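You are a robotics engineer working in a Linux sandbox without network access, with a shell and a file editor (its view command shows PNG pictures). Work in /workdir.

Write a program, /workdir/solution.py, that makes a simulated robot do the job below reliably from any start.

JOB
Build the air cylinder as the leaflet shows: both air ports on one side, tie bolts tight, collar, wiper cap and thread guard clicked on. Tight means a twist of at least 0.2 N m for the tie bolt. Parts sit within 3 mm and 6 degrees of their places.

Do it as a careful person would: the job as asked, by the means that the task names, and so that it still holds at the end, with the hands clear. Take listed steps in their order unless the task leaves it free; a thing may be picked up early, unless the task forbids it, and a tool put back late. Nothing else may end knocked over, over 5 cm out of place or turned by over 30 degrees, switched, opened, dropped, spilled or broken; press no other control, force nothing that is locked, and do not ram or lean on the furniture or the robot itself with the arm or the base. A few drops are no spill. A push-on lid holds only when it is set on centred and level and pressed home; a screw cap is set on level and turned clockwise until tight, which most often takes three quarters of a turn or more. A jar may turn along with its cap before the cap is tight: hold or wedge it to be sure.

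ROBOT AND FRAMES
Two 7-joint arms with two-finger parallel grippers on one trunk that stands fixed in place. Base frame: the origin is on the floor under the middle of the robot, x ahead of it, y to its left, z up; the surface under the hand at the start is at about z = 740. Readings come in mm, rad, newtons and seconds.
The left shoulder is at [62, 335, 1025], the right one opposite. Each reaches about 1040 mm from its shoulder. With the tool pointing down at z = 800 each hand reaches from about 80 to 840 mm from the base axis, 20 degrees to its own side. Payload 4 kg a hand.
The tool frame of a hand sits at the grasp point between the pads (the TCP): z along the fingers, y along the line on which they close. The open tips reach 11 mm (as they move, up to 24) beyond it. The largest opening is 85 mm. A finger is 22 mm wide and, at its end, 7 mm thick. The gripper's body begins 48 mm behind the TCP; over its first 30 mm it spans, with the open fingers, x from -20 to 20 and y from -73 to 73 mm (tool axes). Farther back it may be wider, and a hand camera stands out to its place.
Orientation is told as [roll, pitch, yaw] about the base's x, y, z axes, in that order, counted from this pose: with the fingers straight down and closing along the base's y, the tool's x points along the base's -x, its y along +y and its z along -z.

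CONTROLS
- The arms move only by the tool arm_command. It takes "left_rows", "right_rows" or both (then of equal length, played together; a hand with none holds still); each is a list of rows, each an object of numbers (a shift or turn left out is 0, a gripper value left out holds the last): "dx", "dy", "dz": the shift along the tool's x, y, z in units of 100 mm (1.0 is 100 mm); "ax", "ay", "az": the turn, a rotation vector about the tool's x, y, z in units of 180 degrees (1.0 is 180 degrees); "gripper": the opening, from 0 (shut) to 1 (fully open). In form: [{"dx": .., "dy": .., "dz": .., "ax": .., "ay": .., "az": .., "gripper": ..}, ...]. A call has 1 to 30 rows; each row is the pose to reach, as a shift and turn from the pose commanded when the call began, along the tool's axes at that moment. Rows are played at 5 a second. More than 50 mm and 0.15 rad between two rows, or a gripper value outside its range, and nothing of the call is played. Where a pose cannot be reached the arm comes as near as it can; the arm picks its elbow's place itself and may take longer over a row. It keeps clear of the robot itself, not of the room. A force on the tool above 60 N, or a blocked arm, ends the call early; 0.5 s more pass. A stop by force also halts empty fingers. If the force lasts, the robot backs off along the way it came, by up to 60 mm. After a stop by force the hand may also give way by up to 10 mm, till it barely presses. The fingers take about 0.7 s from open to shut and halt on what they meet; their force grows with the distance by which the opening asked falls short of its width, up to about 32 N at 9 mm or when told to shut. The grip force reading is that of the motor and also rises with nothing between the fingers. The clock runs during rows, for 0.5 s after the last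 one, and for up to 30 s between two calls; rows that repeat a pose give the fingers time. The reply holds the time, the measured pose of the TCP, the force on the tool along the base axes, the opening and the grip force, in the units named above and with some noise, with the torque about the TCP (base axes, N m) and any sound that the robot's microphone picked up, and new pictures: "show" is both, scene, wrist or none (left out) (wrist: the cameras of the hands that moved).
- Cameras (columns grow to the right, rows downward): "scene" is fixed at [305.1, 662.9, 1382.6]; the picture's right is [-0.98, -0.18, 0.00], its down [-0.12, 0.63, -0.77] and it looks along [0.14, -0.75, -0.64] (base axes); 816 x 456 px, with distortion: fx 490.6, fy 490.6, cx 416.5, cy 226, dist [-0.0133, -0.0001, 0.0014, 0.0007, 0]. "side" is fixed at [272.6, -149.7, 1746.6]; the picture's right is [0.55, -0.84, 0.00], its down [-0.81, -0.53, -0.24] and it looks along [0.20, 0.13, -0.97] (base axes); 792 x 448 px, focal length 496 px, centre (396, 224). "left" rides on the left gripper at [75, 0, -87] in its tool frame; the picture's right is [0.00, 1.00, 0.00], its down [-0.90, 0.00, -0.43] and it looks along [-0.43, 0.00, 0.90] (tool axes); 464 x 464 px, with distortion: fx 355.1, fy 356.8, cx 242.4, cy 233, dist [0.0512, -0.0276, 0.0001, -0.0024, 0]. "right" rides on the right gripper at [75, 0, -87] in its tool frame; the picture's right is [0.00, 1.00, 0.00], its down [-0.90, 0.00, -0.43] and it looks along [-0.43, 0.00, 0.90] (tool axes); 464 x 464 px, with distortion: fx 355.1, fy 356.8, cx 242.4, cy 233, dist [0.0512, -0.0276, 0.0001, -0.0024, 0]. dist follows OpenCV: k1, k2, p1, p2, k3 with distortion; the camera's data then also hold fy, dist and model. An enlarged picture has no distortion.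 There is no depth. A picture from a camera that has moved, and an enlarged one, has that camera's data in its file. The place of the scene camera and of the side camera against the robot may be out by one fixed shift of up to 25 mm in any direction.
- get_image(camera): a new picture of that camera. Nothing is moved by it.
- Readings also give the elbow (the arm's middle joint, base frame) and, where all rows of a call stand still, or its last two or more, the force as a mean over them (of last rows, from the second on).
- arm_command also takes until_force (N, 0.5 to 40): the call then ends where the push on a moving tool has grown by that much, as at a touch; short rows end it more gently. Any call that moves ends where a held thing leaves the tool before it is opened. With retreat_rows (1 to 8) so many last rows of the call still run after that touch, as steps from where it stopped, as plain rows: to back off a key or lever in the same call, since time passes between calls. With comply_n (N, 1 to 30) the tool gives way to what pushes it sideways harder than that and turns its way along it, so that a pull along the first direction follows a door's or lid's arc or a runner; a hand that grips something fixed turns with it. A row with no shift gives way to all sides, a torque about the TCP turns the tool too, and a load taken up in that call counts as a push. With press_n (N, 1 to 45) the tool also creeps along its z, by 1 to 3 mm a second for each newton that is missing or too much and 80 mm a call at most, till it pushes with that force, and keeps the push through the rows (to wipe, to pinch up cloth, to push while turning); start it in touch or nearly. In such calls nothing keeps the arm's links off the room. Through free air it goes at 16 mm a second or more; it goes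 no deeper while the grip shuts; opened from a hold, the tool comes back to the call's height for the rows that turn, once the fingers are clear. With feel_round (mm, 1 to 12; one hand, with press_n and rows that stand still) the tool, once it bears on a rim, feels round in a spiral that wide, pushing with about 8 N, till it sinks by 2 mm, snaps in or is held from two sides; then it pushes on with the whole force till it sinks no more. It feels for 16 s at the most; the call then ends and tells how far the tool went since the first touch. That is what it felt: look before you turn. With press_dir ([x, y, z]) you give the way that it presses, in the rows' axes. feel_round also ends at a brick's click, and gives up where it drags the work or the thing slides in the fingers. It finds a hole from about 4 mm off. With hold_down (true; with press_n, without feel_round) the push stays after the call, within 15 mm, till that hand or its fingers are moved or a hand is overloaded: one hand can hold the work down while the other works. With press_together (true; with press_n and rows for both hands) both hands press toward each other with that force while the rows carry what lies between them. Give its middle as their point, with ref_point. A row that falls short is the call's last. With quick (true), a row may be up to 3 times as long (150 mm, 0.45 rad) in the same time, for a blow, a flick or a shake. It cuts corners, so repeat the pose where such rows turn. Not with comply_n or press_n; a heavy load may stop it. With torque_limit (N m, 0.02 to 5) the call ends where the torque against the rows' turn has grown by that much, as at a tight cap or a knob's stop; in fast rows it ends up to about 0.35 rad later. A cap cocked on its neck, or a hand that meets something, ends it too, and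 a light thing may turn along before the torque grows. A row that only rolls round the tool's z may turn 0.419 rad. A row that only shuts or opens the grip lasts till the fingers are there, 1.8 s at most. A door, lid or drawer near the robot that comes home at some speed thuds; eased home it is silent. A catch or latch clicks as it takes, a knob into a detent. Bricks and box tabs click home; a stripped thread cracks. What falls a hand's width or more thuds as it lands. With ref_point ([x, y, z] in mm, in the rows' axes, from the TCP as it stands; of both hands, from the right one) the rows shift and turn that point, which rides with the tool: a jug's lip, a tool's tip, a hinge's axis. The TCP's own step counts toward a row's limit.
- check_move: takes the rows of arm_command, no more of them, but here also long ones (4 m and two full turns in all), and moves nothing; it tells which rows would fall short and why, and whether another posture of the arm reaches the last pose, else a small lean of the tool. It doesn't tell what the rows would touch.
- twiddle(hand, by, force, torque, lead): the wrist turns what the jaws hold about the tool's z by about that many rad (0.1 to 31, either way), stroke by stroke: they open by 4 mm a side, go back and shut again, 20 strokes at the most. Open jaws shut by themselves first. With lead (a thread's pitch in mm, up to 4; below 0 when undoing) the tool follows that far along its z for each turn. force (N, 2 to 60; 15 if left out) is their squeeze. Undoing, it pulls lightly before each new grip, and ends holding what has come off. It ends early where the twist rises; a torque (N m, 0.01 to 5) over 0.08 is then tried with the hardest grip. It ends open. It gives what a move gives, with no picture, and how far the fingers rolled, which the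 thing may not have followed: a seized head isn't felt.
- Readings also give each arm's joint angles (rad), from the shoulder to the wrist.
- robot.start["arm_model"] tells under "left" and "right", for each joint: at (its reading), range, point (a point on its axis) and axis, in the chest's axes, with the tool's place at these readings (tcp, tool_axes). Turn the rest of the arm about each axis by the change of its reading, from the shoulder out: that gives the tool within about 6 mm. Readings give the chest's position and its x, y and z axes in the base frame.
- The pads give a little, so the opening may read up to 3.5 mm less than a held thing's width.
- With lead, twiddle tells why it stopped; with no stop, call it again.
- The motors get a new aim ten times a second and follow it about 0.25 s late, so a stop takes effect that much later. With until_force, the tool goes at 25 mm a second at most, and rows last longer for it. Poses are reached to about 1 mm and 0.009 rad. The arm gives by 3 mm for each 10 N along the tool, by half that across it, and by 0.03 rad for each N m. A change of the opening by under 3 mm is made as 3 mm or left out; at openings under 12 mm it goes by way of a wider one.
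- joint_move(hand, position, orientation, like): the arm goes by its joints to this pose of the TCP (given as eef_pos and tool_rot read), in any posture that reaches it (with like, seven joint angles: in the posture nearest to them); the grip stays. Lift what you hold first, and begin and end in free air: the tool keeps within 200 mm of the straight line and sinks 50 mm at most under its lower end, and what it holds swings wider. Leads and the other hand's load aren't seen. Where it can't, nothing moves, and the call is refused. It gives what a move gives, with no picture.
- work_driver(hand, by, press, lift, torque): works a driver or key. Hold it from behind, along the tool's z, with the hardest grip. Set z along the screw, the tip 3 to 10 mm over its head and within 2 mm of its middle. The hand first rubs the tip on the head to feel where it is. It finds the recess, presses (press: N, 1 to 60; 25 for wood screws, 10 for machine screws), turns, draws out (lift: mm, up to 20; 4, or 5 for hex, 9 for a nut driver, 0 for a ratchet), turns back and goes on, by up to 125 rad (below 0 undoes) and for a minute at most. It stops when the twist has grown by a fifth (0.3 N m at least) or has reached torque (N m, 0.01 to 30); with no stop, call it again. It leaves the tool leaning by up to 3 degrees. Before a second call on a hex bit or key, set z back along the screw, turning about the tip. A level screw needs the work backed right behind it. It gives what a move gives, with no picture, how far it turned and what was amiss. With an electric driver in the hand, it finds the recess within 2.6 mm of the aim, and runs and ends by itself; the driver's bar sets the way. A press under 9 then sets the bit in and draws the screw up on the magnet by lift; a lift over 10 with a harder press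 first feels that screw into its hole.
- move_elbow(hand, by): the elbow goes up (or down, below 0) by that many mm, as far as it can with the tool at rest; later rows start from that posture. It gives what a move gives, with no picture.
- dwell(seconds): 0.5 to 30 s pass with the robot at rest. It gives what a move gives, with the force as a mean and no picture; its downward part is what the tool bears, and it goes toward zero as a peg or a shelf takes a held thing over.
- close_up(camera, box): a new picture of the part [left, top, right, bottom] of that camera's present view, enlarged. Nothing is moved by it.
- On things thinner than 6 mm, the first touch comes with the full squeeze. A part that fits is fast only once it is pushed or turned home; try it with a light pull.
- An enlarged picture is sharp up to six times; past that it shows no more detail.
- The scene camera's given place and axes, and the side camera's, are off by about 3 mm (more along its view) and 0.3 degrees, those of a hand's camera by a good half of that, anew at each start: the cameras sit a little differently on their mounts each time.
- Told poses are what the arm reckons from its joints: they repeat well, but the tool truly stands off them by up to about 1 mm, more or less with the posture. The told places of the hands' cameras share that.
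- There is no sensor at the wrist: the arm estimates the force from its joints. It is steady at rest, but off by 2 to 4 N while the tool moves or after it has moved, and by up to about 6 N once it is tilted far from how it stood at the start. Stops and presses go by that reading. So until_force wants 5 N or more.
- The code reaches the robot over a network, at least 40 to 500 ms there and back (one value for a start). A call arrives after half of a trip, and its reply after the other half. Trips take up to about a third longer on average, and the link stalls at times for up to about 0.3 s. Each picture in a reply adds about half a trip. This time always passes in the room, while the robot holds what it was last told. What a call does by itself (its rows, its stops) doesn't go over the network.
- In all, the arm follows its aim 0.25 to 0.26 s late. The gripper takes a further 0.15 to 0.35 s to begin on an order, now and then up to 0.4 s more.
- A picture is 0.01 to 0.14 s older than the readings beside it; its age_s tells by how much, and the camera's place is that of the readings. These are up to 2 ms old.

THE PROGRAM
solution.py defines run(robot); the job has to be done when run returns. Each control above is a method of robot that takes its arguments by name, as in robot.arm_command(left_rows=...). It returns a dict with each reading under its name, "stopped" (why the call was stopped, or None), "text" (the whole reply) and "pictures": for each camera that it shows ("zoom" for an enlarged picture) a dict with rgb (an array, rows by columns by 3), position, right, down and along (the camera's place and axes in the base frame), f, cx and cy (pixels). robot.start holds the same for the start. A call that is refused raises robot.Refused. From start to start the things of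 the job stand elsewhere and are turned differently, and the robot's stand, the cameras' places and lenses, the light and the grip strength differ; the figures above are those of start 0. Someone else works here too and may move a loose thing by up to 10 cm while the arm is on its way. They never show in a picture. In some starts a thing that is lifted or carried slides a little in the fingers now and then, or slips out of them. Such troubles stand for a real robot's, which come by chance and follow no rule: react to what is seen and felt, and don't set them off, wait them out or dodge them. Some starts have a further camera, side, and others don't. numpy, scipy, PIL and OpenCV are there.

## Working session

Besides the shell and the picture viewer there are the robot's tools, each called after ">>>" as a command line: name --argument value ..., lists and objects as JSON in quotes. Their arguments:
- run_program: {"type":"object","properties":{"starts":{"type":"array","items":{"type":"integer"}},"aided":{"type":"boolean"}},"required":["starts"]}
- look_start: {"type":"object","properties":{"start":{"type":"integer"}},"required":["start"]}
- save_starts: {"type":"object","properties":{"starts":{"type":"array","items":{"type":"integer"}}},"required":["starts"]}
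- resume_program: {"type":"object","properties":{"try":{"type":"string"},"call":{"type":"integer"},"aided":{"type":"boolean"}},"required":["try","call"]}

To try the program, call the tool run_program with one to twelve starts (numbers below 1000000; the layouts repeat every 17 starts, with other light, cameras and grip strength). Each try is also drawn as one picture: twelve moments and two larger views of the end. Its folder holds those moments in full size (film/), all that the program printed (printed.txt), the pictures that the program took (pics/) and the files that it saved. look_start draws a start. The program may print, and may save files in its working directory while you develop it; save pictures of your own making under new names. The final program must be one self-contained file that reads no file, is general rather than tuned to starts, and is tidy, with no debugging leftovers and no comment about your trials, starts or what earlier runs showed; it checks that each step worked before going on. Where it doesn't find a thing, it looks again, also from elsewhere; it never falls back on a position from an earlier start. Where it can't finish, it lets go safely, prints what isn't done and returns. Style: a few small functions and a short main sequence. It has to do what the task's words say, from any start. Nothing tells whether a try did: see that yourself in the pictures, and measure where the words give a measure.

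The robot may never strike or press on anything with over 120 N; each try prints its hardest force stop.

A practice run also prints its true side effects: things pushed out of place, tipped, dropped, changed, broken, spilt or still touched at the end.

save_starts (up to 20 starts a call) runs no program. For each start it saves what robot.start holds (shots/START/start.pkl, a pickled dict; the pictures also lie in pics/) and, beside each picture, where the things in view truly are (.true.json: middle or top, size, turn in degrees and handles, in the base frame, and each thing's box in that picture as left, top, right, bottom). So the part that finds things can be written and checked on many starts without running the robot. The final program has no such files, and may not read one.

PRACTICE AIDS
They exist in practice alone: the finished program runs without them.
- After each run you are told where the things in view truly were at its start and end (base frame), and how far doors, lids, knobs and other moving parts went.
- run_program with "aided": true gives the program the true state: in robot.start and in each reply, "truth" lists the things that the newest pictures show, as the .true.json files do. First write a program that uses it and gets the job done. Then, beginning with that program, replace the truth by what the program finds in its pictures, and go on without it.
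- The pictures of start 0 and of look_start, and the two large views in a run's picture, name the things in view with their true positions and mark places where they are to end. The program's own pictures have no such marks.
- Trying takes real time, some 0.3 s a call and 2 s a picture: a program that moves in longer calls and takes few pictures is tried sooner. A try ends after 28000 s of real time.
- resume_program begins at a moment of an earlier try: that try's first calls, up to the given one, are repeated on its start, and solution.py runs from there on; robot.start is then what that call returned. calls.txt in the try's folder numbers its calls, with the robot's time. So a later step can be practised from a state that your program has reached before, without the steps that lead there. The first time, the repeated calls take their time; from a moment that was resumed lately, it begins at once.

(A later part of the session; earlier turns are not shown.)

```bash
cd /workdir; cat src/c_find.py src/d_bench.py
```

```text
# ---------------------------------------------------------------- finding parts

def colour_match(view, part):
    """The share of the part's upper face that has the right colour and is evenly bright."""
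    inner, outer, height = part.shape.face
    radii = inner + min(2, (outer - inner) / 2), (inner + outer) / 2
    seen, wanted = view.colours(part.point(np.vstack([circle(r, height, 24) for r in radii]))), np.array(part.shape.colour)
    hue = 1 / (1 + (gap(seen, [*wanted, 0]) / (0.12 + 0.35 * np.linalg.norm(wanted))) ** 4)
    light = np.median(seen[:, 2])
    plausible = part.shape.light[0] < light < part.shape.light[1]
    return plausible * np.mean(hue / (1 + ((seen[:, 2] - light) / 0.55) ** 4))


def judge(view, part, reach):
    """How well the view shows the part within `reach` of this place (0 to 1), and the part moved there."""
    at, score = view.search(part.shape, part.at, part.Q, reach)
    part = Part(part.name, at, part.Q)
    return score * colour_match(view, part) * np.sqrt(view.in_sight(part)), part


def face_port(view, part):
    """Turns a base or a head by quarter turns so that its x axis points to the brass and blue air port."""
    def evidence(Q):
        nut, collet = (view.colours(part.at + box((x, x + 3), (-4, 4), (z, z + 3), 2) @ Q.T) @ [1, -1, 0]
                       for x, z in ((43, part.shape.plate - 10), (51, part.shape.plate - 10)))
        return np.percentile(nut, 80) - np.percentile(collet, 20)
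    part.Q = max((part.Q @ rz(k * np.pi / 2) for k in range(4)), key=evidence)
    return evidence(part.Q)


def dark_bore(view, part):
    """Near 1 for the through bore of the head, near 0 for the shallow socket of the base."""
    darkest = np.percentile(view.colours(part.point(np.vstack([circle(r, 25) for r in (2, 5, 8)])))[:, 2], 10)
    return 1 / (1 + np.exp((darkest + 0.75) / 0.1))


@lru_cache(None)
def stencils(name, pixel):
    """The outline of a part's upper face as kernels for an edge field, one for each heading worth trying."""
    shape = SHAPES[name]
    if shape.plate:
        P, T = shape.edges(1000 * UP)
        P, T = P[gap(P, 0) > 30], T[gap(P, 0) > 30]
    else:
        P = np.vstack([circle(r, 0, 90) for r in shape.face[:2] if r > 0])
        T = unit(np.cross(UP, P))
    half, kernels = int(gap(P, 0).max() / pixel) + 2, []
    for yaw in np.radians(np.arange(0, 90, 5) if shape.plate else [0]):
        kernel = np.zeros((2 * half + 1,) * 2, complex)
        i, j, _ = (np.rint(P @ rz(yaw).T / pixel).astype(int).clip(-half, half) + half).T
        np.add.at(kernel, (j, i), -(T @ rz(yaw).T @ [1, 1j, 0]) ** 2 / len(P))
        kernels.append((yaw, kernel))
    return kernels


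def upright_candidates(view, name, floor, area, most=4, pixel=1.25):
    """Places in `area` (x range, y range) where the part may stand at height `floor`, with their scores."""
    shape = SHAPES[name]
    area = tuple((max(low, middle - 320), min(high, middle + 320)) for (low, high), middle in zip(area, view.eye))
    if any(high - low < 60 for low, high in area):
        return []
    x, y, uv, field = view.plan(4 * round((floor + shape.face[2]) / 4), area, pixel)
    field = field * (view.sample(view.hidden, uv, 1) == 0)
    yaws, kernels = zip(*stencils(name, pixel))
    maps = np.array([cv2.filter2D(field.real, -1, k.real) + cv2.filter2D(field.imag, -1, k.imag) for k in kernels])
    best, found = maps.max(0), []
    for _ in range(5 * most):
        j, i = np.unravel_index(best.argmax(), best.shape)
        if best[j, i] < 0.05 or len(found) == most:
            break
        cv2.circle(best, (i, j), int(0.6 * shape.face[1] / pixel), -1, -1)
        part = Part(name, np.array([x[j, i], y[j, i], floor]), rz(yaws[maps[:, j, i].argmax()]))
        if colour_match(view, part) > 0.2:
            score, part = judge(view, part, 2)
            if shape.plate:
                score *= np.clip(face_port(view, part), 0.5, 1)
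            if shape.plate and floor == TABLE:
                score *= 1 - 0.6 * abs(dark_bore(view, part) - (name == 'head'))
            found.append((score, part))
    return found


def fallen_candidates(view, name):
    """Poses in which a long part may lie or lean on the table, from the straight edges in the picture."""
    shape, found = SHAPES[name], []
    walls = [(r, z, z2) for (r, z), (r2, z2) in zip(shape.profile, shape.profile[1:]) if r == r2 and z2 > z + 2]
    shaft, low, high = max(walls, key=lambda wall: wall[2] - wall[1])
    flanks = np.array([(side * r, z) for r, a, b in walls for z in np.arange(a + 2, b, 5) for side in (-1, 1)])
    rims = np.array([(side * r, z) for r, a, b in walls for z in (a, b) for side in (-1, 1)])
    segments = cv2.createLineSegmentDetector().detect(view.rgb.mean(2).astype(np.uint8))[0]
    for ends in [] if segments is None else segments.reshape(-1, 2, 2).astype(float):
        first, last = view.ray(ends)
        sight, across = unit(first + last), unit(np.cross(first, last))
        length = np.linalg.norm(last - first) * (view.eye[2] - TABLE) / max(-sight[2], 0.1)
        if not 0.3 * (high - low) < length < 1.6 * shape.height or view.sample(view.hidden, ends.mean(0), 1):
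            continue
        angle = np.radians(np.arange(0, 360, 3))[:, None]
        axes = np.cos(angle) * sight + np.sin(angle) * unit(last - first)
        axes = axes[(axes[:, 2] > -0.2) & (abs(axes @ sight) < 0.9)]
        lift = (np.outer(gap(axes, 0), shape.profile[:, 0]) - np.outer(axes[:, 2], shape.profile[:, 1])).max(1)
        k, station, offset = np.array(list(product(range(len(axes)), np.arange(low, high, 3), np.linspace(-shaft, shaft, 5)))).T
        axis, lift = axes[k.astype(int)], lift[k.astype(int)]
        at = view.eye + offset[:, None] * across - station[:, None] * axis
        at += sight * ((TABLE + lift - at[:, 2]) / sight[2])[:, None]
        field = view.field(1.0) * (unit(ends[1] - ends[0]) @ [1, -1j]) ** 2
        score = sum(sign * view.sample(field.real, view.project(at[:, None] + P[:, :1] * way + P[:, 1:] * axis[:, None])).sum(1)
                    for sign, P, way in ((-1, flanks, across), (1, rims, np.cross(axis, across)[:, None])))
        found.append((score.max(), Part(name, at[score.argmax()], along(axis[score.argmax()]))))
    parts = [part for _, part in sorted(found, key=lambda t: -t[0])[:5]]
    for part in parts:
        part.at, part.Q = view.refine(shape, part.at, part.Q, (3, 3, 1, 0.05, 0.05, 0.05), (2, 2, 1.5, 1.5, 1, 1))
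    return [judge(view, part, 0.5) for part in parts]


def locate(views, corners, around, reach):
    """The level pose of a fixture, near `around`, in which its outline through `corners` fits the views best."""
    sides = [np.linspace(a, b, int(np.linalg.norm(b - a) / 14) + 3) for a, b in zip(corners, np.roll(corners, -1, 0))]
    P, T = np.vstack([side[1:-1] for side in sides]), np.vstack([unit(side[2:] - side[1:-1]) for side in sides])
    at, yaw = np.array(around, float), 0.0
    for reach, step, sweep, blur in ((reach, 6, 0.2, 3.0), (12, 1.5, 0.04, 1.0)):
        ticks = np.arange(-reach, reach + 1, step)
        places, yaws = at + list(product(ticks, ticks, [0])), yaw + np.linspace(-sweep, sweep, 9)
        scores = np.zeros((len(yaws), len(places)))
        for (k, angle), view in product(enumerate(yaws), views):
            X = P @ rz(angle).T
            tangent = unit(view.project(at + X + T @ rz(angle).T) - view.project(at + X)) @ [1, -1j]
            scores[k] -= (view.sample(view.field(blur), view.project(places[:, None] + X)) * tangent ** 2).real.mean(1)
        k, i = np.unravel_index(scores.argmax(), scores.shape)
        at, yaw = places[i], yaws[k]
    return at, rz(yaw), scores.max()


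# ---------------------------------------------------------------- the bench

MARGINS = (-2, 0, 2, 4, 8, 14, 24)
CROWDING = np.array([np.inf, 16, 8, 4, 2, 0.8, 0.3, 0])  # cost by the number of margins that are kept
RACK_TOP = np.array([(-25, -43, 42), (25, -43, 42), (25, -267, 42), (-25, -267, 42)], float)
LEAFLET_FACE = np.array([(0, -210, 1), (0, 210, 1), (145, 210, 251), (145, -210, 251)], float)
RAILS = 13.7  # the barrel seal is laid out on two rails of this height
# Distinct colours come first, so that the grey parts are looked for among fewer things.
PLAIN_FIRST = ('barrel seal', 'stepped seal', 'piston seal', 'piston seal', 'bumper ring', 'wiper cap', 'thread guard',
               'collar', 'magnet ring', 'guide bush', 'head', 'base', 'piston disc', 'guide ring', 'barrel', 'piston rod',
               *['tie bolt'] * 4)
LONG = ('piston rod', 'barrel', 'tie bolt', 'guide bush')


class Relief:
    """Height maps of what stands on the bench, widened by each of the margins."""
    CORNER, CELL = np.array([0, -750]), 2.0

    def __init__(self, solids):
        top = np.full((750, 600), TABLE, np.float32)
        for solid in sorted(solids, key=lambda s: s[:, 2].max()):
            cells = np.rint((solid[:, :2] - self.CORNER) / self.CELL).astype(np.int32)
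            cv2.fillConvexPoly(top, cv2.convexHull(cells), float(solid[:, 2].max()))
        self.maps = [(cv2.erode if m < 0 else cv2.dilate)(top, cv2.getStructuringElement(cv2.MORPH_ELLIPSE, (abs(m) + 1,) * 2))
                     for m in MARGINS]

    def cells(self, P):
        i, j = np.moveaxis(np.rint((P[..., :2] - self.CORNER) / self.CELL).astype(int), -1, 0)
        return j.clip(0, 749) * 600 + i.clip(0, 599)

    def room(self, P):
        """The level distance from each point to the nearest thing."""
        return self.CELL * cv2.distanceTransform((self.maps[1] <= TABLE).astype(np.uint8), cv2.DIST_L2, 5).take(self.cells(P))

    def rises(self, P, slack=np.inf):
        """For each margin: how far each set of points has to go up to keep it. `slack` caps the margin below."""
        cells = self.cells(P)
        return np.array([(top.take(cells) + np.minimum(m, slack) - P[..., 2]).max(-1) for m, top in zip(MARGINS, self.maps)])

    def crowding(self, P, slack=np.inf):
        return CROWDING[(self.rises(P, slack) <= 0.01).sum(0)]


class Bench:
    """What stands where: the furniture, the loose parts, and the cylinder as far as it is built."""

    def __init__(self):
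        self.rack = self.leaflet = None
        self.loose, self.built = [], []

    @property
    def base(self):
        return self.built[0]

    def add(self, part):
        (self.built if part.name == 'base' else self.loose).append(part)

    def remove(self, part):
        self.loose, self.built = ([p for p in parts if p is not part] for parts in (self.loose, self.built))

    def on_rack(self, P):
        return self.rack[0] + np.asarray(P, float) @ self.rack[1].T

    def in_rack(self, part):
        return part.name == 'tie bolt' and tilt(part.Q) < 0.2 and abs((part.at - self.rack[0]) @ self.rack[1][:, 0]) < 10

    def fixtures(self):
        at, Q = self.leaflet
        slabs = [at + box((x - 2, 280 - 0.8 * x), (-212, 212), (0, 1.75 * (x + 10))) @ Q.T for x in range(0, 150, 10)]
        return slabs + [self.on_rack(box((-26, 26), ys, (0, top))) for ys, top in (((-267, -43), 42), ((-345, -267), 26))]

    def surroundings(self):
        """The stand of the barrel seal, the two walls, and the work place beyond the tape."""
        return [self.on_rack(box(*spans)) for spans in (
            ((-26, 26), (-43, 38), (0, RAILS - 1)), ((-900, 500), (-800, -457), (0, 900)), ((335, 600), (-800, 900), (0, 900)),
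            ((-320, 335), (460, 900), (0, 80)), ((80, 335), (460, 900), (0, 300)))]

    def solids(self, without=()):
        return self.fixtures() + [s for part in self.loose + self.built if part not in without for s in part.solids()]

    def relief(self, without=()):
        return Relief(self.solids(without) + self.surroundings() if self.rack else [])

    def beside(self, point):
        """The solids other than those that stand round this point."""
        return self.solids([part for part in self.loose + self.built if gap(part.at, point) < 10])

    def flush_with(self, goal):
        """The built parts that the fingers come down on by design when they set a part on the cylinder."""
        on_cylinder = self.built and gap(goal.at, self.base.at) < 45
        return [part for part in self.built if on_cylinder and part.name not in ('piston rod', 'tie bolt')]

    def in_front_of(self, part, height):
        """What may cover a view from above onto the part at this height."""
        return [np.maximum(s, [-np.inf, -np.inf, height]) for s in self.solids([part]) if s[:, 2].max() > height + 1]

    def area(self):
        corners = self.on_rack([(-345, -470, 0), (335, 450, 0)])
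        return tuple(zip(*corners[:, :2]))

    def free_places(self):
        return self.on_rack(list(product(range(-280, 200, 12), range(-390, 340, 12), [0])))

    def shift_cylinder(self, anchor, at, Q):
        """Takes the built parts along to where one of them has been seen."""
        spin, old = rz(heading(Q @ anchor.Q.T)), anchor.at.copy()
        for part in self.built:
            part.at, part.Q = np.append(at[:2], old[2]) + spin @ (part.at - old), spin @ part.Q

    def anchor(self):
        """The square part that is on top of the cylinder, by which it is located."""
        return [part for part in self.built if part.shape.plate][-1]

    def find_fixtures(self, views):
        at, Q, score = locate(views, RACK_TOP, (650, -90, TABLE), 240)
        if score < 0.8:
            raise Trouble('the bolt rack is not in sight')
        self.rack = at, Q
        self.leaflet = locate(views, LEAFLET_FACE, self.on_rack((100, 165, 0)), 90)[:2]
        self.loose = [Part('tie bolt', self.on_rack((0, -71 - 56 * k, 5)), Q) for k in range(4)]

    def find(self, views, name):
        found = [c for view in views for c in upright_candidates(view, name, TABLE, self.area()) if gap(c[1].at, self.rack[0]) > 35]
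        if name == 'barrel seal':
            found += [c for view in views for c in upright_candidates(view, name, TABLE + RAILS, self.area())
                      if gap(c[1].at, self.rack[0]) < 25]
        if name in LONG and max((score for score, _ in found), default=0) < 0.45:
            found += [(score + 0.15, part) for view in views for score, part in fallen_candidates(view, name)]
        score, part = max(found, key=lambda t: t[0], default=(0, None))
        return part if score > 0.4 else None

    def follow_cylinder(self, views):
        """Looks for the cylinder if it does not stand where it stood."""
        anchor = self.anchor()
        if max(judge(view, anchor, 4)[0] for view in views) < 0.3:
            found = [c for view in views for c in upright_candidates(view, anchor.name, anchor.at[2], self.area())]
            score, seen = max((c for c in found if gap(c[1].at, anchor.at) < 130), key=lambda t: t[0], default=(0, None))
            if score > 0.3:
                self.shift_cylinder(anchor, seen.at, seen.Q)

    def update(self, views, afresh):
        """Confirms the known parts, and looks for the others. Returns the names of those that are not found."""
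        def hide(solids):
            for view in views:
                view.hide(solids)

        if self.rack is None:
            self.find_fixtures(views)
        hide(self.fixtures()[:-2])
        if self.built:
            self.follow_cylinder(views)
        doubtful = []
        for part in [part for part in self.loose if not self.in_rack(part)]:
            score, moved = max((judge(view, part, 4) for view in views), key=lambda t: t[0])
            self.loose.remove(part)
            if not afresh:
                (self.loose if score > 0.4 else doubtful).append(moved if score > 0.4 else part)
        wanted, missing = list(PLAIN_FIRST), []
        for part in self.loose + self.built:
            hide(part.solids())
            wanted.remove(part.name)
        for name in wanted:
            if name != 'barrel seal':
                hide(self.fixtures()[-2:])
            part = self.find(views, name) or next((p for p in doubtful if p.name == name and p not in self.loose), None)
            if part is None:
                missing.append(name)
            else:
                self.add(part)
                hide(part.solids())
        return missing
```

```bash
cd /workdir; cat src/e_arm.py src/f_plan.py
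```

```text
# ---------------------------------------------------------------- the arms

CAMERA = np.array([75.0, 0.0, -87.0])
OPTICS = np.array([[0, 1, 0], [-0.9024, 0, -0.431], [-0.431, 0, 0.9024]])  # the camera's right, down and along
UPPER_ARM, FOREARM, WRIST, EASY_REACH = 420.8, 314.3, 309.5, 722
OPEN = 85


def tip(opening):
    """How far the finger tips stand beyond the TCP."""
    return np.sqrt(57.15 ** 2 - (opening / 2 - 5.5) ** 2) - 32.25


def gripper(opening, end, step=np.inf, inset=0):
    """Solids of the hand in the tool frame, with the finger tips at `end`."""
    w = opening / 2
    finger = ((11, w + inset, w + 8, end - 14, end), (11, w + inset, w + 13, end - 38, end - 14), (18, w + inset, w + 30, -48, end - 36),
              (18, 42, 50 + 0.55 * w, -66, -48), (18, 42, 66 + 0.17 * w, -96, -66))
    body = ((-20, 20), (-42, 42), (-103, -48)), ((-55, -27), (-18, 18), (-121, -85)), ((65, 99), (-15, 15), (-119, -85))
    wrist = box((30, 77), (-48, 48), (-165, -140), 2 * step), np.vstack([circle(r, z) for r, z in (
        (38, -103), (38, -140), (46, -170), (46, -220), (50, -290), (50, -360))])
    return ([box((-x, x), (side * a, side * b), (low, high), step) for x, a, b, low, high in finger for side in (-1, 1)]
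            + [box(*spans, step) for spans in body] + list(wrist))


class Arm:
    """An arm with its gripper and camera.

    `load` is the part that it holds, in the tool frame, at the opening `hold`; `source` is that part as it lay.
    """

    def __init__(self, robot, hand):
        self.robot, self.hand, side = robot, hand, 1 if hand == 'left' else -1
        self.shoulder = robot.start['chest position'] + np.array([60, 330 * side, 0])
        self.rest, self.other_rest = np.array([240, 330 * side, 1120]), np.array([240, -330 * side, 1120])
        self.signs = np.array([-side, 1, side, 1, side, 1, side])
        self.lens, self.correction, self.grey = robot.start['pictures'][hand], np.zeros(6), None
        self.load, self.hold, self.source, self.sounds, self.mount = None, 0, None, '', LEVEL
        self.read(robot.start)
        self.mount = self.poses(self.joints[None])[1][0].T @ self.R

    def read(self, reply, aim=None):
        """Takes in a reply. `aim` is the pose that was commanded, and is kept unless the tool has not got there."""
        self.at = np.array(reply[self.hand + '_eef_pos'])
        self.R = Rotation.from_euler('xyz', reply[self.hand + '_tool_rot']).as_matrix() @ DOWN
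        self.aim = aim if aim and not reply['stopped'] and np.linalg.norm(aim[0] - self.at) < 2.5 else (self.at, self.R)
        self.joints, self.width = reply[self.hand + '_joint angles'] * self.signs, reply[self.hand + '_width']
        self.sounds += str(reply.get('heard', ''))
        if self.load and self.width < self.hold - 4:
            name = self.load.name
            self.grip(min(self.hold + 8, OPEN))
            raise Trouble(f'the {name} slipped out of the fingers')
        return reply['stopped'] or ''

    def poses(self, joints):
        """The tool poses for rows of joint angles."""
        upper = Rotation.from_euler('ZYZ', joints[:, :3])
        fore = upper * Rotation.from_euler('Y', joints[:, 3:4])
        R = (fore * Rotation.from_euler('ZYZ', joints[:, 4:])).as_matrix() @ self.mount
        return self.shoulder + UPPER_ARM * upper.apply(UP) + FOREARM * fore.apply(UP) + WRIST * R[..., 2], R

    def posture(self, at, R):
        """The joint angles, elbow up, for one tool pose or for many."""
        d = at - WRIST * R[..., 2] - self.shoulder
        elbow = np.arccos(np.clip(((d * d).sum(-1) - UPPER_ARM ** 2 - FOREARM ** 2) / (2 * UPPER_ARM * FOREARM), -1, 1))
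        swing = np.arctan2(d[..., 1], d[..., 0])
        lift = np.arctan2(gap(d, 0), d[..., 2]) - np.arctan2(FOREARM * np.sin(elbow), UPPER_ARM + FOREARM * np.cos(elbow))
        fore = Rotation.from_euler('ZY', np.stack([swing, lift + elbow], -1))
        wrist = (fore.inv() * Rotation.from_matrix(R @ self.mount.T)).as_euler('ZYZ')
        return np.concatenate([np.stack([swing, lift, 0 * lift, elbow], -1), wrist], -1)

    def strain(self, at, R):
        """Zero for a comfortable pose, more near the joints' limits, and infinite beyond them."""
        elbow, twist, bend, roll = np.moveaxis(abs(self.posture(at, R)[..., 3:]), -1, 0)
        apart = np.minimum(gap(at, self.other_rest), gap(at - WRIST * R[..., 2], self.other_rest))
        room = np.array([elbow - 0.25, 2.5 - elbow, (2.8 - twist) / 3, bend - 0.25, 1.97 - bend, (2.8 - roll) / 1.5, apart / 300 - 0.7])
        return np.where(room.min(0) > 0, 2 * np.maximum(0, 0.4 - room).sum(0), np.inf)

    def within_reach(self, at, R):
        """The orientation tipped, wrist toward the shoulder, until the arm reaches the place in it."""
        for _ in range(2):
            d = at - WRIST * R[..., 2] - self.shoulder
            axis, excess = np.cross(R[..., 2], unit(d)), np.linalg.norm(d, axis=-1) - EASY_REACH
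            R = turn(axis * np.clip(excess / WRIST / (axis * axis).sum(-1), 0, 0.5)[..., None]) @ R
        return R

    def play(self, path, opening=None, **options):
        """Runs through tool poses, and returns why it stopped early, if it did."""
        for first in range(0, len(path), 30):
            rows, (start, axes) = [], self.aim
            for at, R in path[first:first + 30]:
                shift, spin = (at - start) @ axes / 100, Rotation.from_matrix(axes.T @ R).as_rotvec() / np.pi
                rows.append(dict(zip(('dx', 'dy', 'dz', 'ax', 'ay', 'az'), [*shift.tolist(), *spin.tolist()])))
            if opening is not None:
                rows[0]['gripper'] = min(float(opening) / OPEN, 1.0)
            reply = self.robot.arm_command(**{self.hand + '_rows': rows}, **options)
            stopped = self.read(reply, (at, R))
            if stopped:
                return stopped
        return ''

    def move(self, at, R=None, step=40, touch=None, opening=None):
        """Goes straight to a pose. With `touch` (N) it stops on contact, and tells whether it did."""
        R = self.aim[1] if R is None else R
        for _ in range(4):
            start, axes = self.aim
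            spin = Rotation.from_matrix(R @ axes.T).as_rotvec()
            n = int(max(np.linalg.norm(at - start) / step, np.linalg.norm(spin) / 0.14)) + 1
            path = [(start + (at - start) * k / n, turn(spin * k / n) @ axes) for k in [*range(1, n + 1), n]]
            stopped = self.play(path, opening, **({'until_force': touch} if touch else {}))
            if touch and 'force' in stopped:
                return True
            if stopped and 'held thing' not in stopped:
                raise Trouble(stopped)
            short = np.linalg.norm(at - self.at)
            if not stopped and (short < 2.5 or touch and short < 6):
                return short >= 2.5 and touch < 10
        raise Trouble(f'the {self.hand} hand falls short of its goal')

    def jump(self, at, R, joints, splits=2):
        """Goes to a pose by the joints, in stages if the swing is too wide to be made at once."""
        try:
            stopped = self.read(self.robot.joint_move(
                hand=self.hand, position=at.tolist(), like=(joints * self.signs).tolist(),
                orientation=Rotation.from_matrix(R @ DOWN).as_euler('xyz').tolist()), (at, R))
        except self.robot.Refused:
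            if not splits:
                raise
            half = (self.joints + joints) / 2
            self.jump(*(pose[0] for pose in self.poses(half[None])), half, splits - 1)
            return self.jump(at, R, joints, splits - 1)
        if stopped and 'held thing' not in stopped:
            raise Trouble(stopped)
        if stopped:
            self.jump(at, R, joints)

    def rise(self, height):
        self.move(self.aim[0] + height * UP, step=8)

    def grip(self, opening):
        self.load = None
        self.play([self.aim] * 4, opening)

    def press(self, force, **options):
        """Pushes straight down with a steady force."""
        self.play([self.aim] * 9, press_n=force, press_dir=(-UP @ self.R).tolist(), **options)
        self.aim = self.at, self.R

    def held(self):
        return Part(self.load.name, self.at + self.R @ self.load.at, self.R @ self.load.Q)

    def solids(self):
        return [self.at + solid @ self.R.T for solid in gripper(self.width, tip(self.width) + 1)[:11]]

    def picture(self):
        return View(self.robot.get_image(camera=self.hand)['pictures'][self.hand], self.correction).hide_hand(self.solids())

    def zoom(self, points, margin):
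        """An enlarged picture of these points and of so many mm round them."""
        d = ((points - self.at) @ self.R - CAMERA) @ OPTICS.T
        scale, side = self.lens['f'] / d[:, 2:].clip(20), len(self.lens['rgb']) - 1
        uv = [self.lens['cx'], self.lens['cy']] + scale * d[:, :2]
        low, high = (uv - margin * scale).min(0).clip(0, side), (uv + margin * scale).max(0).clip(0, side)
        size = int(max(side / 6, *(high - low)))
        left, top = ((low + high - size) / 2).clip(0, side - size).astype(int).tolist()
        reply = self.robot.close_up(camera=self.hand, box=[left, top, left + size, top + size])
        return View(reply['pictures']['zoom'], self.correction, self.grey).hide_hand(self.solids())


# ---------------------------------------------------------------- planning

@dataclass(frozen=True)
class Recipe:
    """How a part is held and set in. Heights count from its underside."""
    width: float            # between the pads while it is held
    tips: float = 1         # height of the finger tips
    aim: float = 0          # how far above its seat it is brought before it is let go
    slop: float = 2         # how much higher than that it may come to rest
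    free: float = 0         # the height on the cylinder from which it may be left to slide down
    squeeze: float = 0      # the opening that is asked for to hold it
    lean: float = 0.6       # the most that the hand may lean
    sides: tuple = ()       # heights at which it may also be held from the side
    inside: float = 0       # for a soft ring that is held by its bore: the opening at which the fingers are free in it
    clicks: bool = False


RECIPES = {
    'base': Recipe(80, 15, lean=0.45),
    'barrel seal': Recipe(31, 0.5, aim=3, slop=8, squeeze=35, lean=0, inside=26),
    'bumper ring': Recipe(31, aim=6.5, squeeze=31, lean=0.45),
    'piston rod': Recipe(16, 131, aim=-4, slop=14, sides=(110, 85)),
    'piston seal': Recipe(48.8, free=84, lean=0.75),
    'guide ring': Recipe(48.8, free=84, lean=0.75),
    'magnet ring': Recipe(47, free=84, lean=0.75),
    'piston disc': Recipe(48.3, free=180),
    'collar': Recipe(28, aim=2, free=180, clicks=True),
    'barrel': Recipe(57, 85, free=58, sides=(70,)),
    'stepped seal': Recipe(20.6, 0.5, aim=3.5, slop=6, squeeze=24.6, lean=0, inside=17.6),
    'head': Recipe(34, 28, aim=-2, slop=5, lean=0.45),
    'tie bolt': Recipe(24.6, 149, aim=-2, slop=12, sides=(154,)),
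    'guide bush': Recipe(23.2, 18, aim=-2, slop=4.5, sides=(22,)),
    'wiper cap': Recipe(32.4, 2, aim=5, slop=6, clicks=True),
    'thread guard': Recipe(19, 4, aim=8, slop=7, clicks=True),
}
CRUISE = 960  # things are carried above this height
SPINS = np.radians(np.arange(0, 360, 15))


def spread(name):
    """The opening with which a part is approached and let go."""
    recipe = RECIPES[name]
    return recipe.inside or min(OPEN, max(recipe.width, 2 * SHAPES[name].face[1] * (recipe.tips < 2)) + 14)


@lru_cache(None)
def cloud(opening, width):
    """Points on the hand, and for each the clearance that it should keep below itself."""
    P = np.vstack(gripper(opening, tip(width), 8, 3))
    return P, 0.15 * (tip(width) - P[:, 2])


def upright_grasp(name, lean, tips, width):
    """A part in the frame of a hand that leans over it, with the fingers' lowest corner at height `tips`.

    The part's axis runs through the middle of what the pads cover of it.
    """
    R, side, slope = tool(0, lean), np.copysign(1, lean), np.tan(abs(lean)) + 1e-9
    depth = 0.6 * min(SHAPES[name].height - tips, 20)
    inward = (min(depth / slope, 22 / np.cos(lean) - depth * slope) - depth * slope) / 2
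    return Part(name, (R @ [11 * side, 0, tip(width)] + [side * inward, 0, -tips]) @ R, R.T)


def grasps(name):
    recipe = RECIPES[name]
    found = [upright_grasp(name, lean, recipe.tips, recipe.width)
             for lean in (0, 0.07, -0.07, 0.15, -0.15, 0.3, -0.3, 0.45, -0.45, 0.6, -0.6, 0.75, -0.75) if abs(lean) <= recipe.lean]
    for height, lean, side in product(recipe.sides, (0.8, 1.05, 1.3, 1.57, 1.85, 2.1), (-1, 1)):
        R = tool(0, side * lean)
        found.append(Part(name, np.array([0, 0, tip(recipe.width) - 7]) - height * UP @ R, R.T))
    return found


def tool_pose(grasp, part, spin=LEVEL):
    """Where the tool is while it has this grasp on the part, for one spin about the part's axis or for many."""
    R = part.Q @ spin @ grasp.Q.T
    return part.at - R @ grasp.at, R


def placed(points, at, R):
    return at[..., None, :] + points @ np.swapaxes(R, -1, -2)


def way_up(arm, at, R, points, floor):
    """Poses that take the points straight up above `floor`, tipped where the arm's reach ends."""
    height = np.maximum(floor - placed(points, at, R)[..., 2].min(-1), 0)[..., None]
    return [(at + share * height * UP, arm.within_reach(at + share * height * UP, R)) for share in (0.25, 0.5, 0.75, 1)]


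def effort(arm, relief, at, R, hand, lift=0, load=None):
    """The cost of working at each of these tool poses, of rising from it by `lift`, and of the way on up."""
    cost = 1.5 * np.arccos(np.clip(-R[:, 2, 2], -1, 1)) + arm.strain(at, R) + arm.strain(at + lift * UP, R)
    k = np.isfinite(cost)
    if k.any():
        points = np.vstack([hand[0][::2], *(load.solids() if load else [])])
        way = way_up(arm, (at + lift * UP)[k], R[k], points, CRUISE)
        crowding = relief.crowding(placed(hand[0], at[k], R[k]), hand[1])
        for stop, tipped in way:
            angle = np.linalg.norm(tipped[..., 2] - R[k, :, 2], axis=1)
            if angle.max() > 0.01:
                crowding = np.maximum(crowding, np.where(angle > 0.01, relief.crowding(placed(points, stop, tipped)), 0))
        cost[k] += crowding + angle + arm.strain(stop, tipped) / 2
    return cost


def clearing(part):
    """How far above the grasp the hand looks at a part, which is also how far it first lifts it."""
    return max(50, part.shape.height - RECIPES[part.name].tips + 25) if tilt(part.Q) < 0.2 else 70


@dataclass
class Plan:
    cost: float
    arm: Arm = None
    grasp: Part = None
    spin: np.ndarray = None  # about the part's axis, between its pose in the grasp and its goal
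    rise: float = 0          # how far above its aim the part is let go, for the hand to stay off the rod


def plan_carry(cell, part, goal, entry, recipe):
    """The cheapest way to carry a part to `goal`, coming down from the height `entry`."""
    bench, hand = cell.bench, cloud(spread(part.name), recipe.width)
    spins = np.array([rz(a) for a in ((0, np.pi) if part.name == 'base' else SPINS)])
    around, beside = bench.relief([part]), bench.relief([part] + bench.flush_with(goal))
    best, aim = Plan(np.inf), goal.raised(max(recipe.aim, 0))
    for arm, grasp in product(cell.arms, grasps(part.name)):
        take = effort(arm, around, *tool_pose(grasp, part, spins), hand, clearing(part), grasp)
        if take.min() >= best.cost:
            continue
        at, R = tool_pose(grasp, aim, spins)
        rises = beside.rises(placed(hand[0][hand[0][:, 2] < -47], at, R)).clip(0)[..., None] * bool(recipe.free)
        rise, clear = rises[3], np.minimum(rises[-1], rises[3] + 20)
        put = effort(arm, beside, at + clear * UP, R, hand, np.maximum(entry + 12 - aim.at[2] - clear, 0), grasp)
        put += (0.01 * rise + 8 * (rise > max(TABLE + recipe.free - aim.at[2], 0)))[:, 0]
        i, j = [(take + put).argmin()] * 2 if part.shape.plate else (take.argmin(), put.argmin())
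        cost = take[i] + put[j] + cell.change_over(arm)
        if cost < best.cost:
            best = Plan(cost, arm, Part(part.name, grasp.at, grasp.Q @ spins[i].T), spins[j] @ spins[i].T, rise[j, 0])
    return best


def plan_look(cell, arms, target, yaws, leans, distances):
    """The cost, the arm and the tool pose of the best view of a point."""
    choices = list(product(yaws, leans, distances))
    R = np.array([tool(yaw, lean) for yaw, lean, _ in choices])
    at = np.array([target - Rk @ (CAMERA + distance * OPTICS[2]) for Rk, (_, _, distance) in zip(R, choices)])
    liking = np.array([abs(lean - leans[0]) * 5 + abs(distance - distances[0]) / 80 for _, lean, distance in choices])
    relief, eyes = cell.bench.relief(), at + R @ CAMERA
    in_way = Relief(cell.bench.beside(target)).rises(np.linspace(target, eyes, 40, axis=1)[:, 8:])[5] > 0
    costs = np.array([effort(arm, relief, at, R, cloud(OPEN, OPEN)) + liking + 4 * in_way + cell.change_over(arm) for arm in arms])
    i, k = np.unravel_index(costs.argmin(), costs.shape)
    return costs[i, k], arms[i], at[k], R[k]


def remoteness(cell, places):
    """How far beyond the comfortable reach of both arms these places lie."""
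    near, far = np.sort([gap(places, arm.shoulder) for arm in cell.arms], 0)
    return np.maximum(0, far - 620) + 3 * np.maximum(0, near - 610)


def free_spots(cell, part, Q):
    """Clear places on the table for a part in this orientation, the best first, with their costs."""
    places, relief, r = cell.bench.free_places(), cell.bench.relief([part]), 0.7 * part.shape.radius
    outline = np.vstack([box((-r, r), (-r, r), (0, part.shape.height), 14), *part.shape.hulls]) @ Q.T
    room = relief.room(places[:, None] + outline).min(1)
    costs = np.where(room > 8, 60 / room.clip(1, 70) + remoteness(cell, places) / 15 + gap(places, [450, 0, 0]) / 300, np.inf)
    spots, underside = [], (np.vstack(part.shape.hulls) @ Q.T)[:, 2].min()
    while len(spots) < 3 and np.isfinite(costs.min()):
        k = costs.argmin()
        spots.append((costs[k], Part(part.name, places[k] - underside * UP, Q)))
        costs[gap(places, places[k]) < 50] = np.inf
    return spots


def plan_aside(cell, part):
    """The cheapest way to carry a part to a clear place, and that place. A lying part may be turned round."""
    recipe, options = replace(RECIPES[part.name], aim=0, free=0), [(np.inf, Plan(np.inf), None)]
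    for k in range(4 if tilt(part.Q) > 0.2 else 1):
        for cost, goal in free_spots(cell, part, rz(k * np.pi / 2) @ part.Q):
            plan = plan_carry(cell, part, goal.raised(1), TABLE, recipe)
            options.append((cost + plan.cost + 3 * goal.Q[0, 2], plan, goal))
    return min(options, key=lambda t: t[0])[1:]
```

```bash
cd /workdir; cat src/g_moves.py src/h_job.py
```

```text
# ---------------------------------------------------------------- moving and looking

class Cell:
    """The robot at its bench. One arm works at a time while the other one rests."""

    def __init__(self, robot):
        self.robot, self.bench = robot, Bench()
        self.arms = Arm(robot, 'left'), Arm(robot, 'right')
        self.faults = Trouble, robot.Refused
        self.witness = None  # the arm that last located the cylinder; the two arms reckon a little differently

    def change_over(self, arm):
        return 0.5 * (gap(arm.at, arm.rest) < 10)

    def park(self, but=None):
        for arm in self.arms[::-1]:
            if arm is not but and gap(arm.at, arm.rest) > 10:
                self.swing(arm, arm.rest, tool(np.pi), None if arm.load else OPEN)

    def travel(self, arm, at, R, opening=None):
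        self.park(but=arm)
        self.swing(arm, at, R, opening)

    def swing(self, arm, at, R, opening):
        """Goes up, across by the joints on a path that is clear, and carefully down to a pose."""
        relief = self.bench.relief()
        points = np.vstack([cloud(OPEN, 0)[0][::3], *(arm.load.solids() if arm.load else [])])

        def route(at, R, floor, inward):
            way = way_up(arm, at, R, points, floor)
            top, tipped = way[-1]
            inside = top + inward * unit(([400, 0, 0] - top) * [1, 1, 0])
            return (way[-1:] if np.allclose(tipped, R) else way) + [(inside, tipped)] * (inward > 0)

        for floor, inward in ((CRUISE, 0), (CRUISE + 40, 0), (CRUISE + 40, 60), (CRUISE + 80, 90)):
            for stop, tipped in route(*arm.aim, floor, inward):
                if np.linalg.norm(stop - arm.at) > 3:
                    arm.move(stop, tipped)
            *down, top = route(at, R, floor, inward)
            if relief.crowding(placed(points, *arm.poses(np.linspace(arm.joints, arm.posture(*top), 24)))).max() < 1:
                break
        arm.jump(*top, arm.posture(*top))
        for pose in down[::-1] + [(at, R)]:
            if arm.move(*pose, touch=12, opening=opening):
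                raise Trouble('something is in the way of the hand')


def survey(cell, count):
    """Pictures the bench from above with both hands. Returns the names of the parts that are not found.

    Surveys in a row are made from different places, and every other one trusts nothing that was found before.
    """
    R, views, shift = tool(np.pi, -0.445), [], ((0, 0), (-50, 60), (20, -50))[count % 3]
    cell.park()
    for arm, places in zip(cell.arms, (((450, 180), (700, 180), (450, -80)), ((700, -100), (720, -360), (450, -350)))):
        for place in places:
            at = np.append(np.add(place, shift), 1190) - R @ CAMERA
            cell.travel(arm, at, arm.within_reach(at, R), OPEN)
            views.append(arm.picture())
        arm.grey = np.median([view.grey for view in views[-3:]], 0)
    return cell.bench.update(views, afresh=count % 2)


def look(cell, arm, part, reach, play):
    """A close look at a part: its pose, how well that fits, and the picture."""
    view = arm.zoom(part.showpiece(), reach + 4)
    view.hide(cell.bench.in_front_of(part, part.point([0, 0, part.shape.face[2]])[2]))
    view.hide(arm.held().solids() if arm.load else [])
    at, Q, score = view.fit(part.shape, part.at, part.Q, reach, play)
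    return Part(part.name, at, Q), score, view


def locate_cylinder(cell, arm):
    """Measures where the cylinder stands, if the arm's camera has enough of it in sight."""
    anchor = cell.bench.anchor()
    seen, score, view = look(cell, arm, anchor, 6, (2, 2, 0.4, 0, 0, 0.03))
    if view.in_sight(anchor) > 0.2:
        if score < 0.3:
            raise Trouble('the cylinder does not stand where it stood')
        cell.bench.shift_cylinder(anchor, seen.at, seen.Q)
        cell.witness = arm


def view_cylinder(cell, arms, target, yaws=SPINS):
    """Brings the camera of one of the arms to bear on a point of the cylinder, locates it, and returns that arm."""
    _, arm, at, R = plan_look(cell, arms, target, yaws, (0.3, 0.15, 0.45, 0), (210, 250, 290, 330))
    cell.travel(arm, at, R, OPEN)
    locate_cylinder(cell, arm)
    return arm


def calibrate(cell, arm):
    """Finds how the arm's camera truly sits on its mount, by looking at one part from four sides."""
    def plan(part):
        return [plan_look(cell, [arm], part.point([0, 0, part.shape.face[2]]), SPINS[6 * k:6 * k + 5], (0, 0.2, -0.2, -0.4),
                          np.array([0, 30, -30, 70]) + (190, 260)[k % 2]) for k in range(4)]

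    def misses(x):
        spots = []
        for picture, spot in sightings:
            told, true = View(picture), View(picture, x[:6])
            spots.append(true.eye + true.axes @ told.axes.T @ (spot - told.eye) - x[6:])
        return np.r_[np.ravel(spots) / 0.2, x[:3] / 2, x[3:6] / 0.25, (x[8] - part.point(mark)[2]) / 0.5]

    parts = [p for p in cell.bench.built + cell.bench.loose if p.name in ('base', 'head', 'piston disc', 'guide ring', 'magnet ring')]
    part = min(parts, key=lambda p: max(gap(p.at, arm.shoulder), 560) + 150 * (not p.shape.plate))
    mark, sightings, arm.correction = [0, 0, part.shape.face[2]], [], np.zeros(6)
    for cost, _, at, R in plan(part):
        if np.isfinite(cost):
            cell.travel(arm, at, R, OPEN)
            seen, score, view = look(cell, arm, part, 9, (3, 3, 3, 0.003, 0.003, 0.05))
            if score < 0.2:
                raise Trouble(f'the {part.name} is not where it was')
            sightings.append((view.told, seen.point(mark)))
    if len(sightings) < 3:
        raise Trouble(f'the {part.name} cannot be seen from enough sides')
    arm.correction = least_squares(misses, np.r_[np.zeros(6), sightings[0][1]]).x[:6]


def measure_load(arm):
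    """Measures how the held part sits in the fingers."""
    part, shape = arm.held(), arm.load.shape
    soft = RECIPES[part.name].squeeze and not RECIPES[part.name].inside
    squash = arm.R @ np.diag([1, (arm.width / 2 + 0.4) / shape.radius if soft else 1, 1]) @ arm.R.T
    view = arm.zoom(part.showpiece(), 8)
    at, Q, score = view.fit(shape, part.at, squash @ part.Q, 4, (1.5, 1, 1.5, 0.015, 0.05, 0.015), 4.5, arm.R)
    if score * (colour_match(view, Part(part.name, at, Q)) if RECIPES[part.name].squeeze else 0.4) < 0.1:
        raise Trouble(f'the {part.name} is not seen in the fingers')
    Q = Rotation.from_matrix(np.linalg.solve(squash, Q)).as_matrix()
    if part.name == 'tie bolt':
        knob = at + 154 * Q[:, 2]
        view = arm.zoom(knob + np.outer([-154, -134], part.Q[:, 2]), 14)
        foot = view.search(shape, knob - 154 * part.Q[:, 2], part.Q, 10, pivot=154)[0]
        Q = turn(np.cross(part.Q[:, 2], unit(knob - foot))) @ part.Q
        at = knob - 154 * Q[:, 2]
    arm.load = Part(part.name, (at - arm.at) @ arm.R, arm.R.T @ Q)


def pick(cell, part, plan):
    """Looks at a part once more from close by, grips it and lifts it."""
    arm, recipe, lift = plan.arm, RECIPES[part.name], clearing(part) * UP
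    at, R = tool_pose(plan.grasp, part)
    cell.travel(arm, at + lift, R, spread(part.name))
    play = (2, 2, 0.3, 0, 0, 0.05 * bool(part.shape.plate)) if tilt(part.Q) < 0.01 else (2, 2, 1, 0.04, 0.04, 0.04)
    seen, score, view = look(cell, arm, part, 8, play)
    if score * colour_match(view, seen) < 0.12:
        raise Trouble(f'the {part.name} is not where it was')
    part.at, part.Q = seen.at, seen.Q
    at, R = tool_pose(plan.grasp, part)
    arm.move(at + lift - 10 * UP, R)
    if arm.move(at - 4 * bool(recipe.inside) * UP, step=4, touch=6) and arm.at[2] > at[2] + 2.5:
        raise Trouble(f'the fingers do not get down round the {part.name}')
    arm.grip(recipe.squeeze)
    if abs(arm.width - max(recipe.width, recipe.squeeze)) > 2.5 + 0.06 * recipe.width:
        arm.grip(spread(part.name))
        raise Trouble(f'the fingers missed the {part.name}')
    cell.bench.remove(part)
    arm.load, arm.hold, arm.source = Part(part.name, (part.at - arm.at) @ arm.R, arm.R.T @ part.Q), arm.width, part
    arm.move(at + 20 * UP, step=5)
    arm.move(at + lift, step=15)


def lower(arm, height, slop):
    """Lowers the held part to a height, feeling for the hole if it meets a rim. Tells whether it got near enough."""
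    for feel in (False, True):
        if feel:
            arm.press(8, feel_round=4)
        arm.move(arm.aim[0] - max(arm.held().at[2] - height, 0) * UP, step=3, touch=6)
        if arm.held().at[2] < height + slop:
            return True
    return False


def put(cell, plan, goal, entry, recipe):
    """Lowers the held part from the height `entry` to the pose that `goal()` gives, and lets go of it."""
    arm, name = plan.arm, plan.arm.load.name

    def pose(height):
        return tool_pose(arm.load, goal().raised(height - goal().at[2]), plan.spin)

    cell.travel(arm, *pose(entry + 12))
    for _ in range(3):
        measure_load(arm)
        if cell.bench.flush_with(goal()):
            locate_cylinder(cell, arm)
        aim = goal().at[2] + recipe.aim + plan.rise
        arm.move(*pose(max(entry, aim) + 5), step=15)
        if lower(arm, aim, recipe.slop + plan.rise / 2):
            break
        arm.rise(entry + 12 - arm.held().at[2])
    else:
        raise Trouble(f'the {name} does not go in')
    if recipe.clicks and not recipe.free:
        arm.press(25)
    arm.grip(spread(name))
    arm.rise(25)


def set_aside(cell, part, plan, goal):
    """Carries a part to another place on the table."""
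    pick(cell, part, plan)
    put(cell, plan, lambda: goal, goal.at[2], replace(RECIPES[part.name], aim=-3, slop=8, free=0, clicks=False))
    cell.bench.add(goal)


def put_back(cell):
    """Returns whatever is held to where it was taken from."""
    for arm in cell.arms:
        if arm.load:
            part = arm.source
            cell.travel(arm, *tool_pose(arm.load, part.raised(clearing(part))))
            lower(arm, part.at[2] - 3, 8)
            arm.grip(spread(part.name))
            cell.bench.add(part)
            arm.rise(25)


# ---------------------------------------------------------------- the job

# The steps of the leaflet: each part, and where it sits above the underside of the base.
STACK = (('barrel seal', 34), ('bumper ring', 40), ('piston rod', 24.5), ('piston seal', 53.7), ('guide ring', 63),
         ('magnet ring', 73), ('piston seal', 81), ('piston disc', 89.7), ('collar', 98), ('barrel', 38),
         ('stepped seal', 128), ('head', 131))
TOP = (('guide bush', 152), ('wiper cap', 169), ('thread guard', 184))
CROSSWISE = (0, 2, 1, 3)  # the corners of the head, in the order in which their bolts are worked on
BOLT_START = 30           # the height of a bolt's tip where its thread takes
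RUN_DOWN = 33.5           # how far a bolt turns until it is about to bear on the head
TIGHT = 0.32              # N m
ATTEMPTS = 8


def seat(bench, name, height, corner=None):
    """The pose that a part is to have on the cylinder."""
    anchor = bench.anchor()
    place = np.zeros(3) if corner is None else rz(corner * np.pi / 2) @ HOLE
    return Part(name, np.append(anchor.point(place)[:2], bench.base.at[2] + height), anchor.Q)


def inspect(cell, goal):
    """Looks for a part on the cylinder, at or above the pose that `goal()` gives. None if it is seen from neither of two sides."""
    face, yaws = goal().shape.face[2] * UP, SPINS
    for _ in range(2):
        arm = view_cylinder(cell, cell.arms, goal().at + face + 10 * UP, yaws)
        home = goal()
        view = arm.zoom(np.vstack([home.showpiece(), home.raised(45).showpiece()]), 6)
        view.hide(cell.bench.in_front_of(None, (home.at + face)[2]))
        found = [judge(view, home.raised(h), 0.7) for h in np.arange(-3, 48, 1.5)]
        if max(score for score, _ in found) < 0.25 and home.shape.height < 15:
            found += [judge(view, Part(home.name, home.at + h * UP, rz(a) @ ry(slope)), 2.5)
                      for h, a, slope in product(np.arange(1, 48, 3), SPINS[::3], (0.15, 0.3))]
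        score, part = max(found, key=lambda t: t[0])
        if score > 0.18:
            return Part(part.name, *view.fit(part.shape, part.at, part.Q, 1, (0.4, 0.4, 2, 0.03, 0.03, 0.03))[:2])
        yaws = yaws[np.cos(yaws - heading(arm.R @ DOWN)) < 0.4]


def seated(part, goal):
    twist = abs(heading(part.Q @ goal.Q.T)) if part.shape.plate else 0
    return abs(part.at[2] - goal.at[2]) < 3 and tilt(part.Q) < 0.08 and twist < 0.022


def press_home(cell, part, home, force):
    """Pushes a part down with the tips of the fingers, which straddle the rod; one of them meets its high side."""
    opening, top = 2 * part.shape.face[0] + 2.3, part.shape.height
    above = part.at[2] - home.at[2] + 20
    hand, spins = cloud(opening + 10, opening), np.array([rz(a) for a in SPINS])
    relief, options = cell.bench.relief(cell.bench.flush_with(part)), []
    for arm, lean in product(cell.arms, (0, 0.3, -0.3, 0.56, -0.56, 0.7, -0.7)):
        R = spins @ tool(0, lean)
        at = home.at + top * UP - R @ [11 * np.sign(lean), 0, tip(opening)]
        costs = effort(arm, relief, at, R, hand, above) + cell.change_over(arm) + 20 * abs(spins[..., 0] @ part.Q[:, 2])
        options.append((costs.min(), arm, at[costs.argmin()], R[costs.argmin()]))
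    cost, arm, at, R = min(options, key=lambda t: t[0])
    if np.isfinite(cost):
        cell.travel(arm, at + above * UP, R, opening + 11)
        arm.grip(opening)
        arm.move(at - 3 * UP, step=3, touch=6)
        arm.press(force)
        arm.rise(15)
        arm.grip(opening + 11)


def fetch(cell, goal, astray=None):
    """Carries a loose part to the cylinder, by way of a place on the table if one arm can't.

    `astray` is a part that sits badly on the cylinder, and is to be set on anew.
    """
    bench, name = cell.bench, goal().name
    entry = max(s[:, 2].max() for part in bench.built for s in part.solids())
    if name == 'tie bolt':
        entry = bench.anchor().at[2] + bench.anchor().shape.plate
    if not astray and sum(part.name == name for part in bench.loose + bench.built) < PLAIN_FIRST.count(name):
        raise Trouble(f'a {name} is not found')

    def best():
        parts = [astray] if astray else [part for part in bench.loose if part.name == name]
        return min(((plan_carry(cell, part, goal(), entry, RECIPES[name]), part) for part in parts), key=lambda t: t[0].cost)

    plan, part = best()
    if not astray and plan.cost > 8:
        detour, spot = plan_aside(cell, part)
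        if detour.cost < plan.cost - 6:
            set_aside(cell, part, detour, spot)
            plan, part = best()
    if plan.arm is None:
        raise Trouble(f'no arm can bring the {name} to the cylinder')
    if cell.witness is not plan.arm:
        view_cylinder(cell, [plan.arm], bench.anchor().point([0, 0, 40]))
    pick(cell, part, plan)
    put(cell, plan, goal, entry, RECIPES[name])


def mount(cell, attempt, name, height, corner=None):
    """Sets one part in its place and checks that it sits there."""
    def goal():
        return seat(cell.bench, name, height, corner)

    def unclicked():
        return RECIPES[name].clicks and not any('snap' in arm.sounds for arm in cell.arms)

    part = inspect(cell, goal) if attempt else None
    if part is None or attempt % 2 == 0 and not seated(part, goal()):
        for arm in cell.arms:
            arm.sounds = ''
        fetch(cell, goal, part)
        part = inspect(cell, goal)
    if part and (unclicked() or not seated(part, goal())) and name != 'tie bolt':
        press_home(cell, part, goal(), min(25 + 5 * attempt, 40))
        part = inspect(cell, goal)
    if part is None:
        raise Trouble(f'the {name} is not seen on the cylinder')
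    if not seated(part, goal()) or unclicked():
        raise Trouble(f'the {name} is not home')
    cell.bench.built.append(Part(name, goal().at, rz(heading(part.Q))))


def screw(cell, bolt, angle):
    """Turns a bolt clockwise by `angle`, or until it is tight. Returns how far it went and whether it is tight."""
    grasp, spins = upright_grasp('tie bolt', 0, 151, 24.6), np.array([rz(a) for a in SPINS])
    at, R = tool_pose(grasp, bolt, spins)
    relief = cell.bench.relief([bolt] + cell.bench.flush_with(bolt))
    costs = np.array([effort(arm, relief, at, R, cloud(38, 24.6), 30) + arm.strain(at, rz(1.3) @ R) + arm.strain(at, rz(-1.3) @ R)
                      + cell.change_over(arm) for arm in cell.arms])
    i, k = np.unravel_index(costs.argmin(), costs.shape)
    arm = cell.arms[i]
    cell.travel(arm, at[k] + 30 * UP, R[k], 38)
    locate_cylinder(cell, arm)
    if arm.move(tool_pose(grasp, bolt)[0], step=4, touch=6):
        raise Trouble('the fingers do not get down round the knob')
    turned, stopped = 0, ''
    while angle - turned > 0.2 and not stopped:
        reply = cell.robot.twiddle(hand=arm.hand, by=float(min(angle - turned, 31)), force=25, torque=TIGHT, lead=1)
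        turned, stopped = turned + reply['fingers rolled'], arm.read(reply)
        bolt.at = bolt.at - reply['fingers rolled'] / (2 * np.pi) * UP
    arm.rise(25)
    return turned, 'torque' in stopped


def tighten(cell, attempt):
    """Runs the bolts down, then goes round them crosswise until none of them gives any more."""
    bolts = [part for part in cell.bench.built if part.name == 'tie bolt']
    for bolt in bolts:
        left = RUN_DOWN - (cell.bench.base.at[2] + BOLT_START - bolt.at[2]) * 2 * np.pi
        if left > 1:
            screw(cell, bolt, left)
    for _ in range(8):
        results = [screw(cell, bolt, 2.5) for bolt in bolts]
        if all(tight and turned < 1 for turned, tight in results):
            return
    raise Trouble('the bolts do not get tight')


def get_ready(cell, attempt):
    """Finds the parts, calibrates the cameras, and brings the base within reach of both arms if it is far off."""
    for arm in cell.arms:
        arm.read(cell.robot.move_elbow(hand=arm.hand, by=100))
    missing = survey(cell, attempt)
    if missing:
        raise Trouble('not found: ' + ', '.join(missing))
    for arm in cell.arms[::-1]:
        if not arm.correction.any():
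            calibrate(cell, arm)
    base = cell.bench.base
    if remoteness(cell, base.at) > 80:
        plan, spot = plan_aside(cell, base)
        if plan.arm and remoteness(cell, spot.at) < remoteness(cell, base.at) - 50:
            set_aside(cell, base, plan, spot)


def persist(cell, task, *args):
    """Carries out a task. After a trouble it empties the hand, looks the bench over, and tries again."""
    for attempt in range(ATTEMPTS):
        try:
            put_back(cell)
            if attempt and task is not get_ready:
                survey(cell, attempt - 1)
            return task(cell, attempt, *args)
        except cell.faults as fault:
            print(f'Trouble: {fault}')
    raise Trouble('it went wrong too often')


def leave(cell):
    """Lets go of whatever is held, and takes the hands clear."""
    try:
        put_back(cell)
        cell.park()
    except cell.faults as fault:
        print(f'The hands could not be parked: {fault}')


def run(robot):
    cell = Cell(robot)
    steps = [('find the parts', get_ready)]
    steps += [(f'mount the {name}', mount, name, height) for name, height in STACK]
    steps += [(f'set in tie bolt {k + 1}', mount, 'tie bolt', BOLT_START, corner) for k, corner in enumerate(CROSSWISE)]
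    steps += [('tighten the tie bolts', tighten)]
    steps += [(f'mount the {name}', mount, name, height) for name, height in TOP]
    try:
        while steps:
            persist(cell, *steps[0][1:])
            steps.pop(0)
        print('The cylinder is assembled.')
    except Trouble:
        print('Not done: ' + '; '.join(step[0] for step in steps))
    leave(cell)
```

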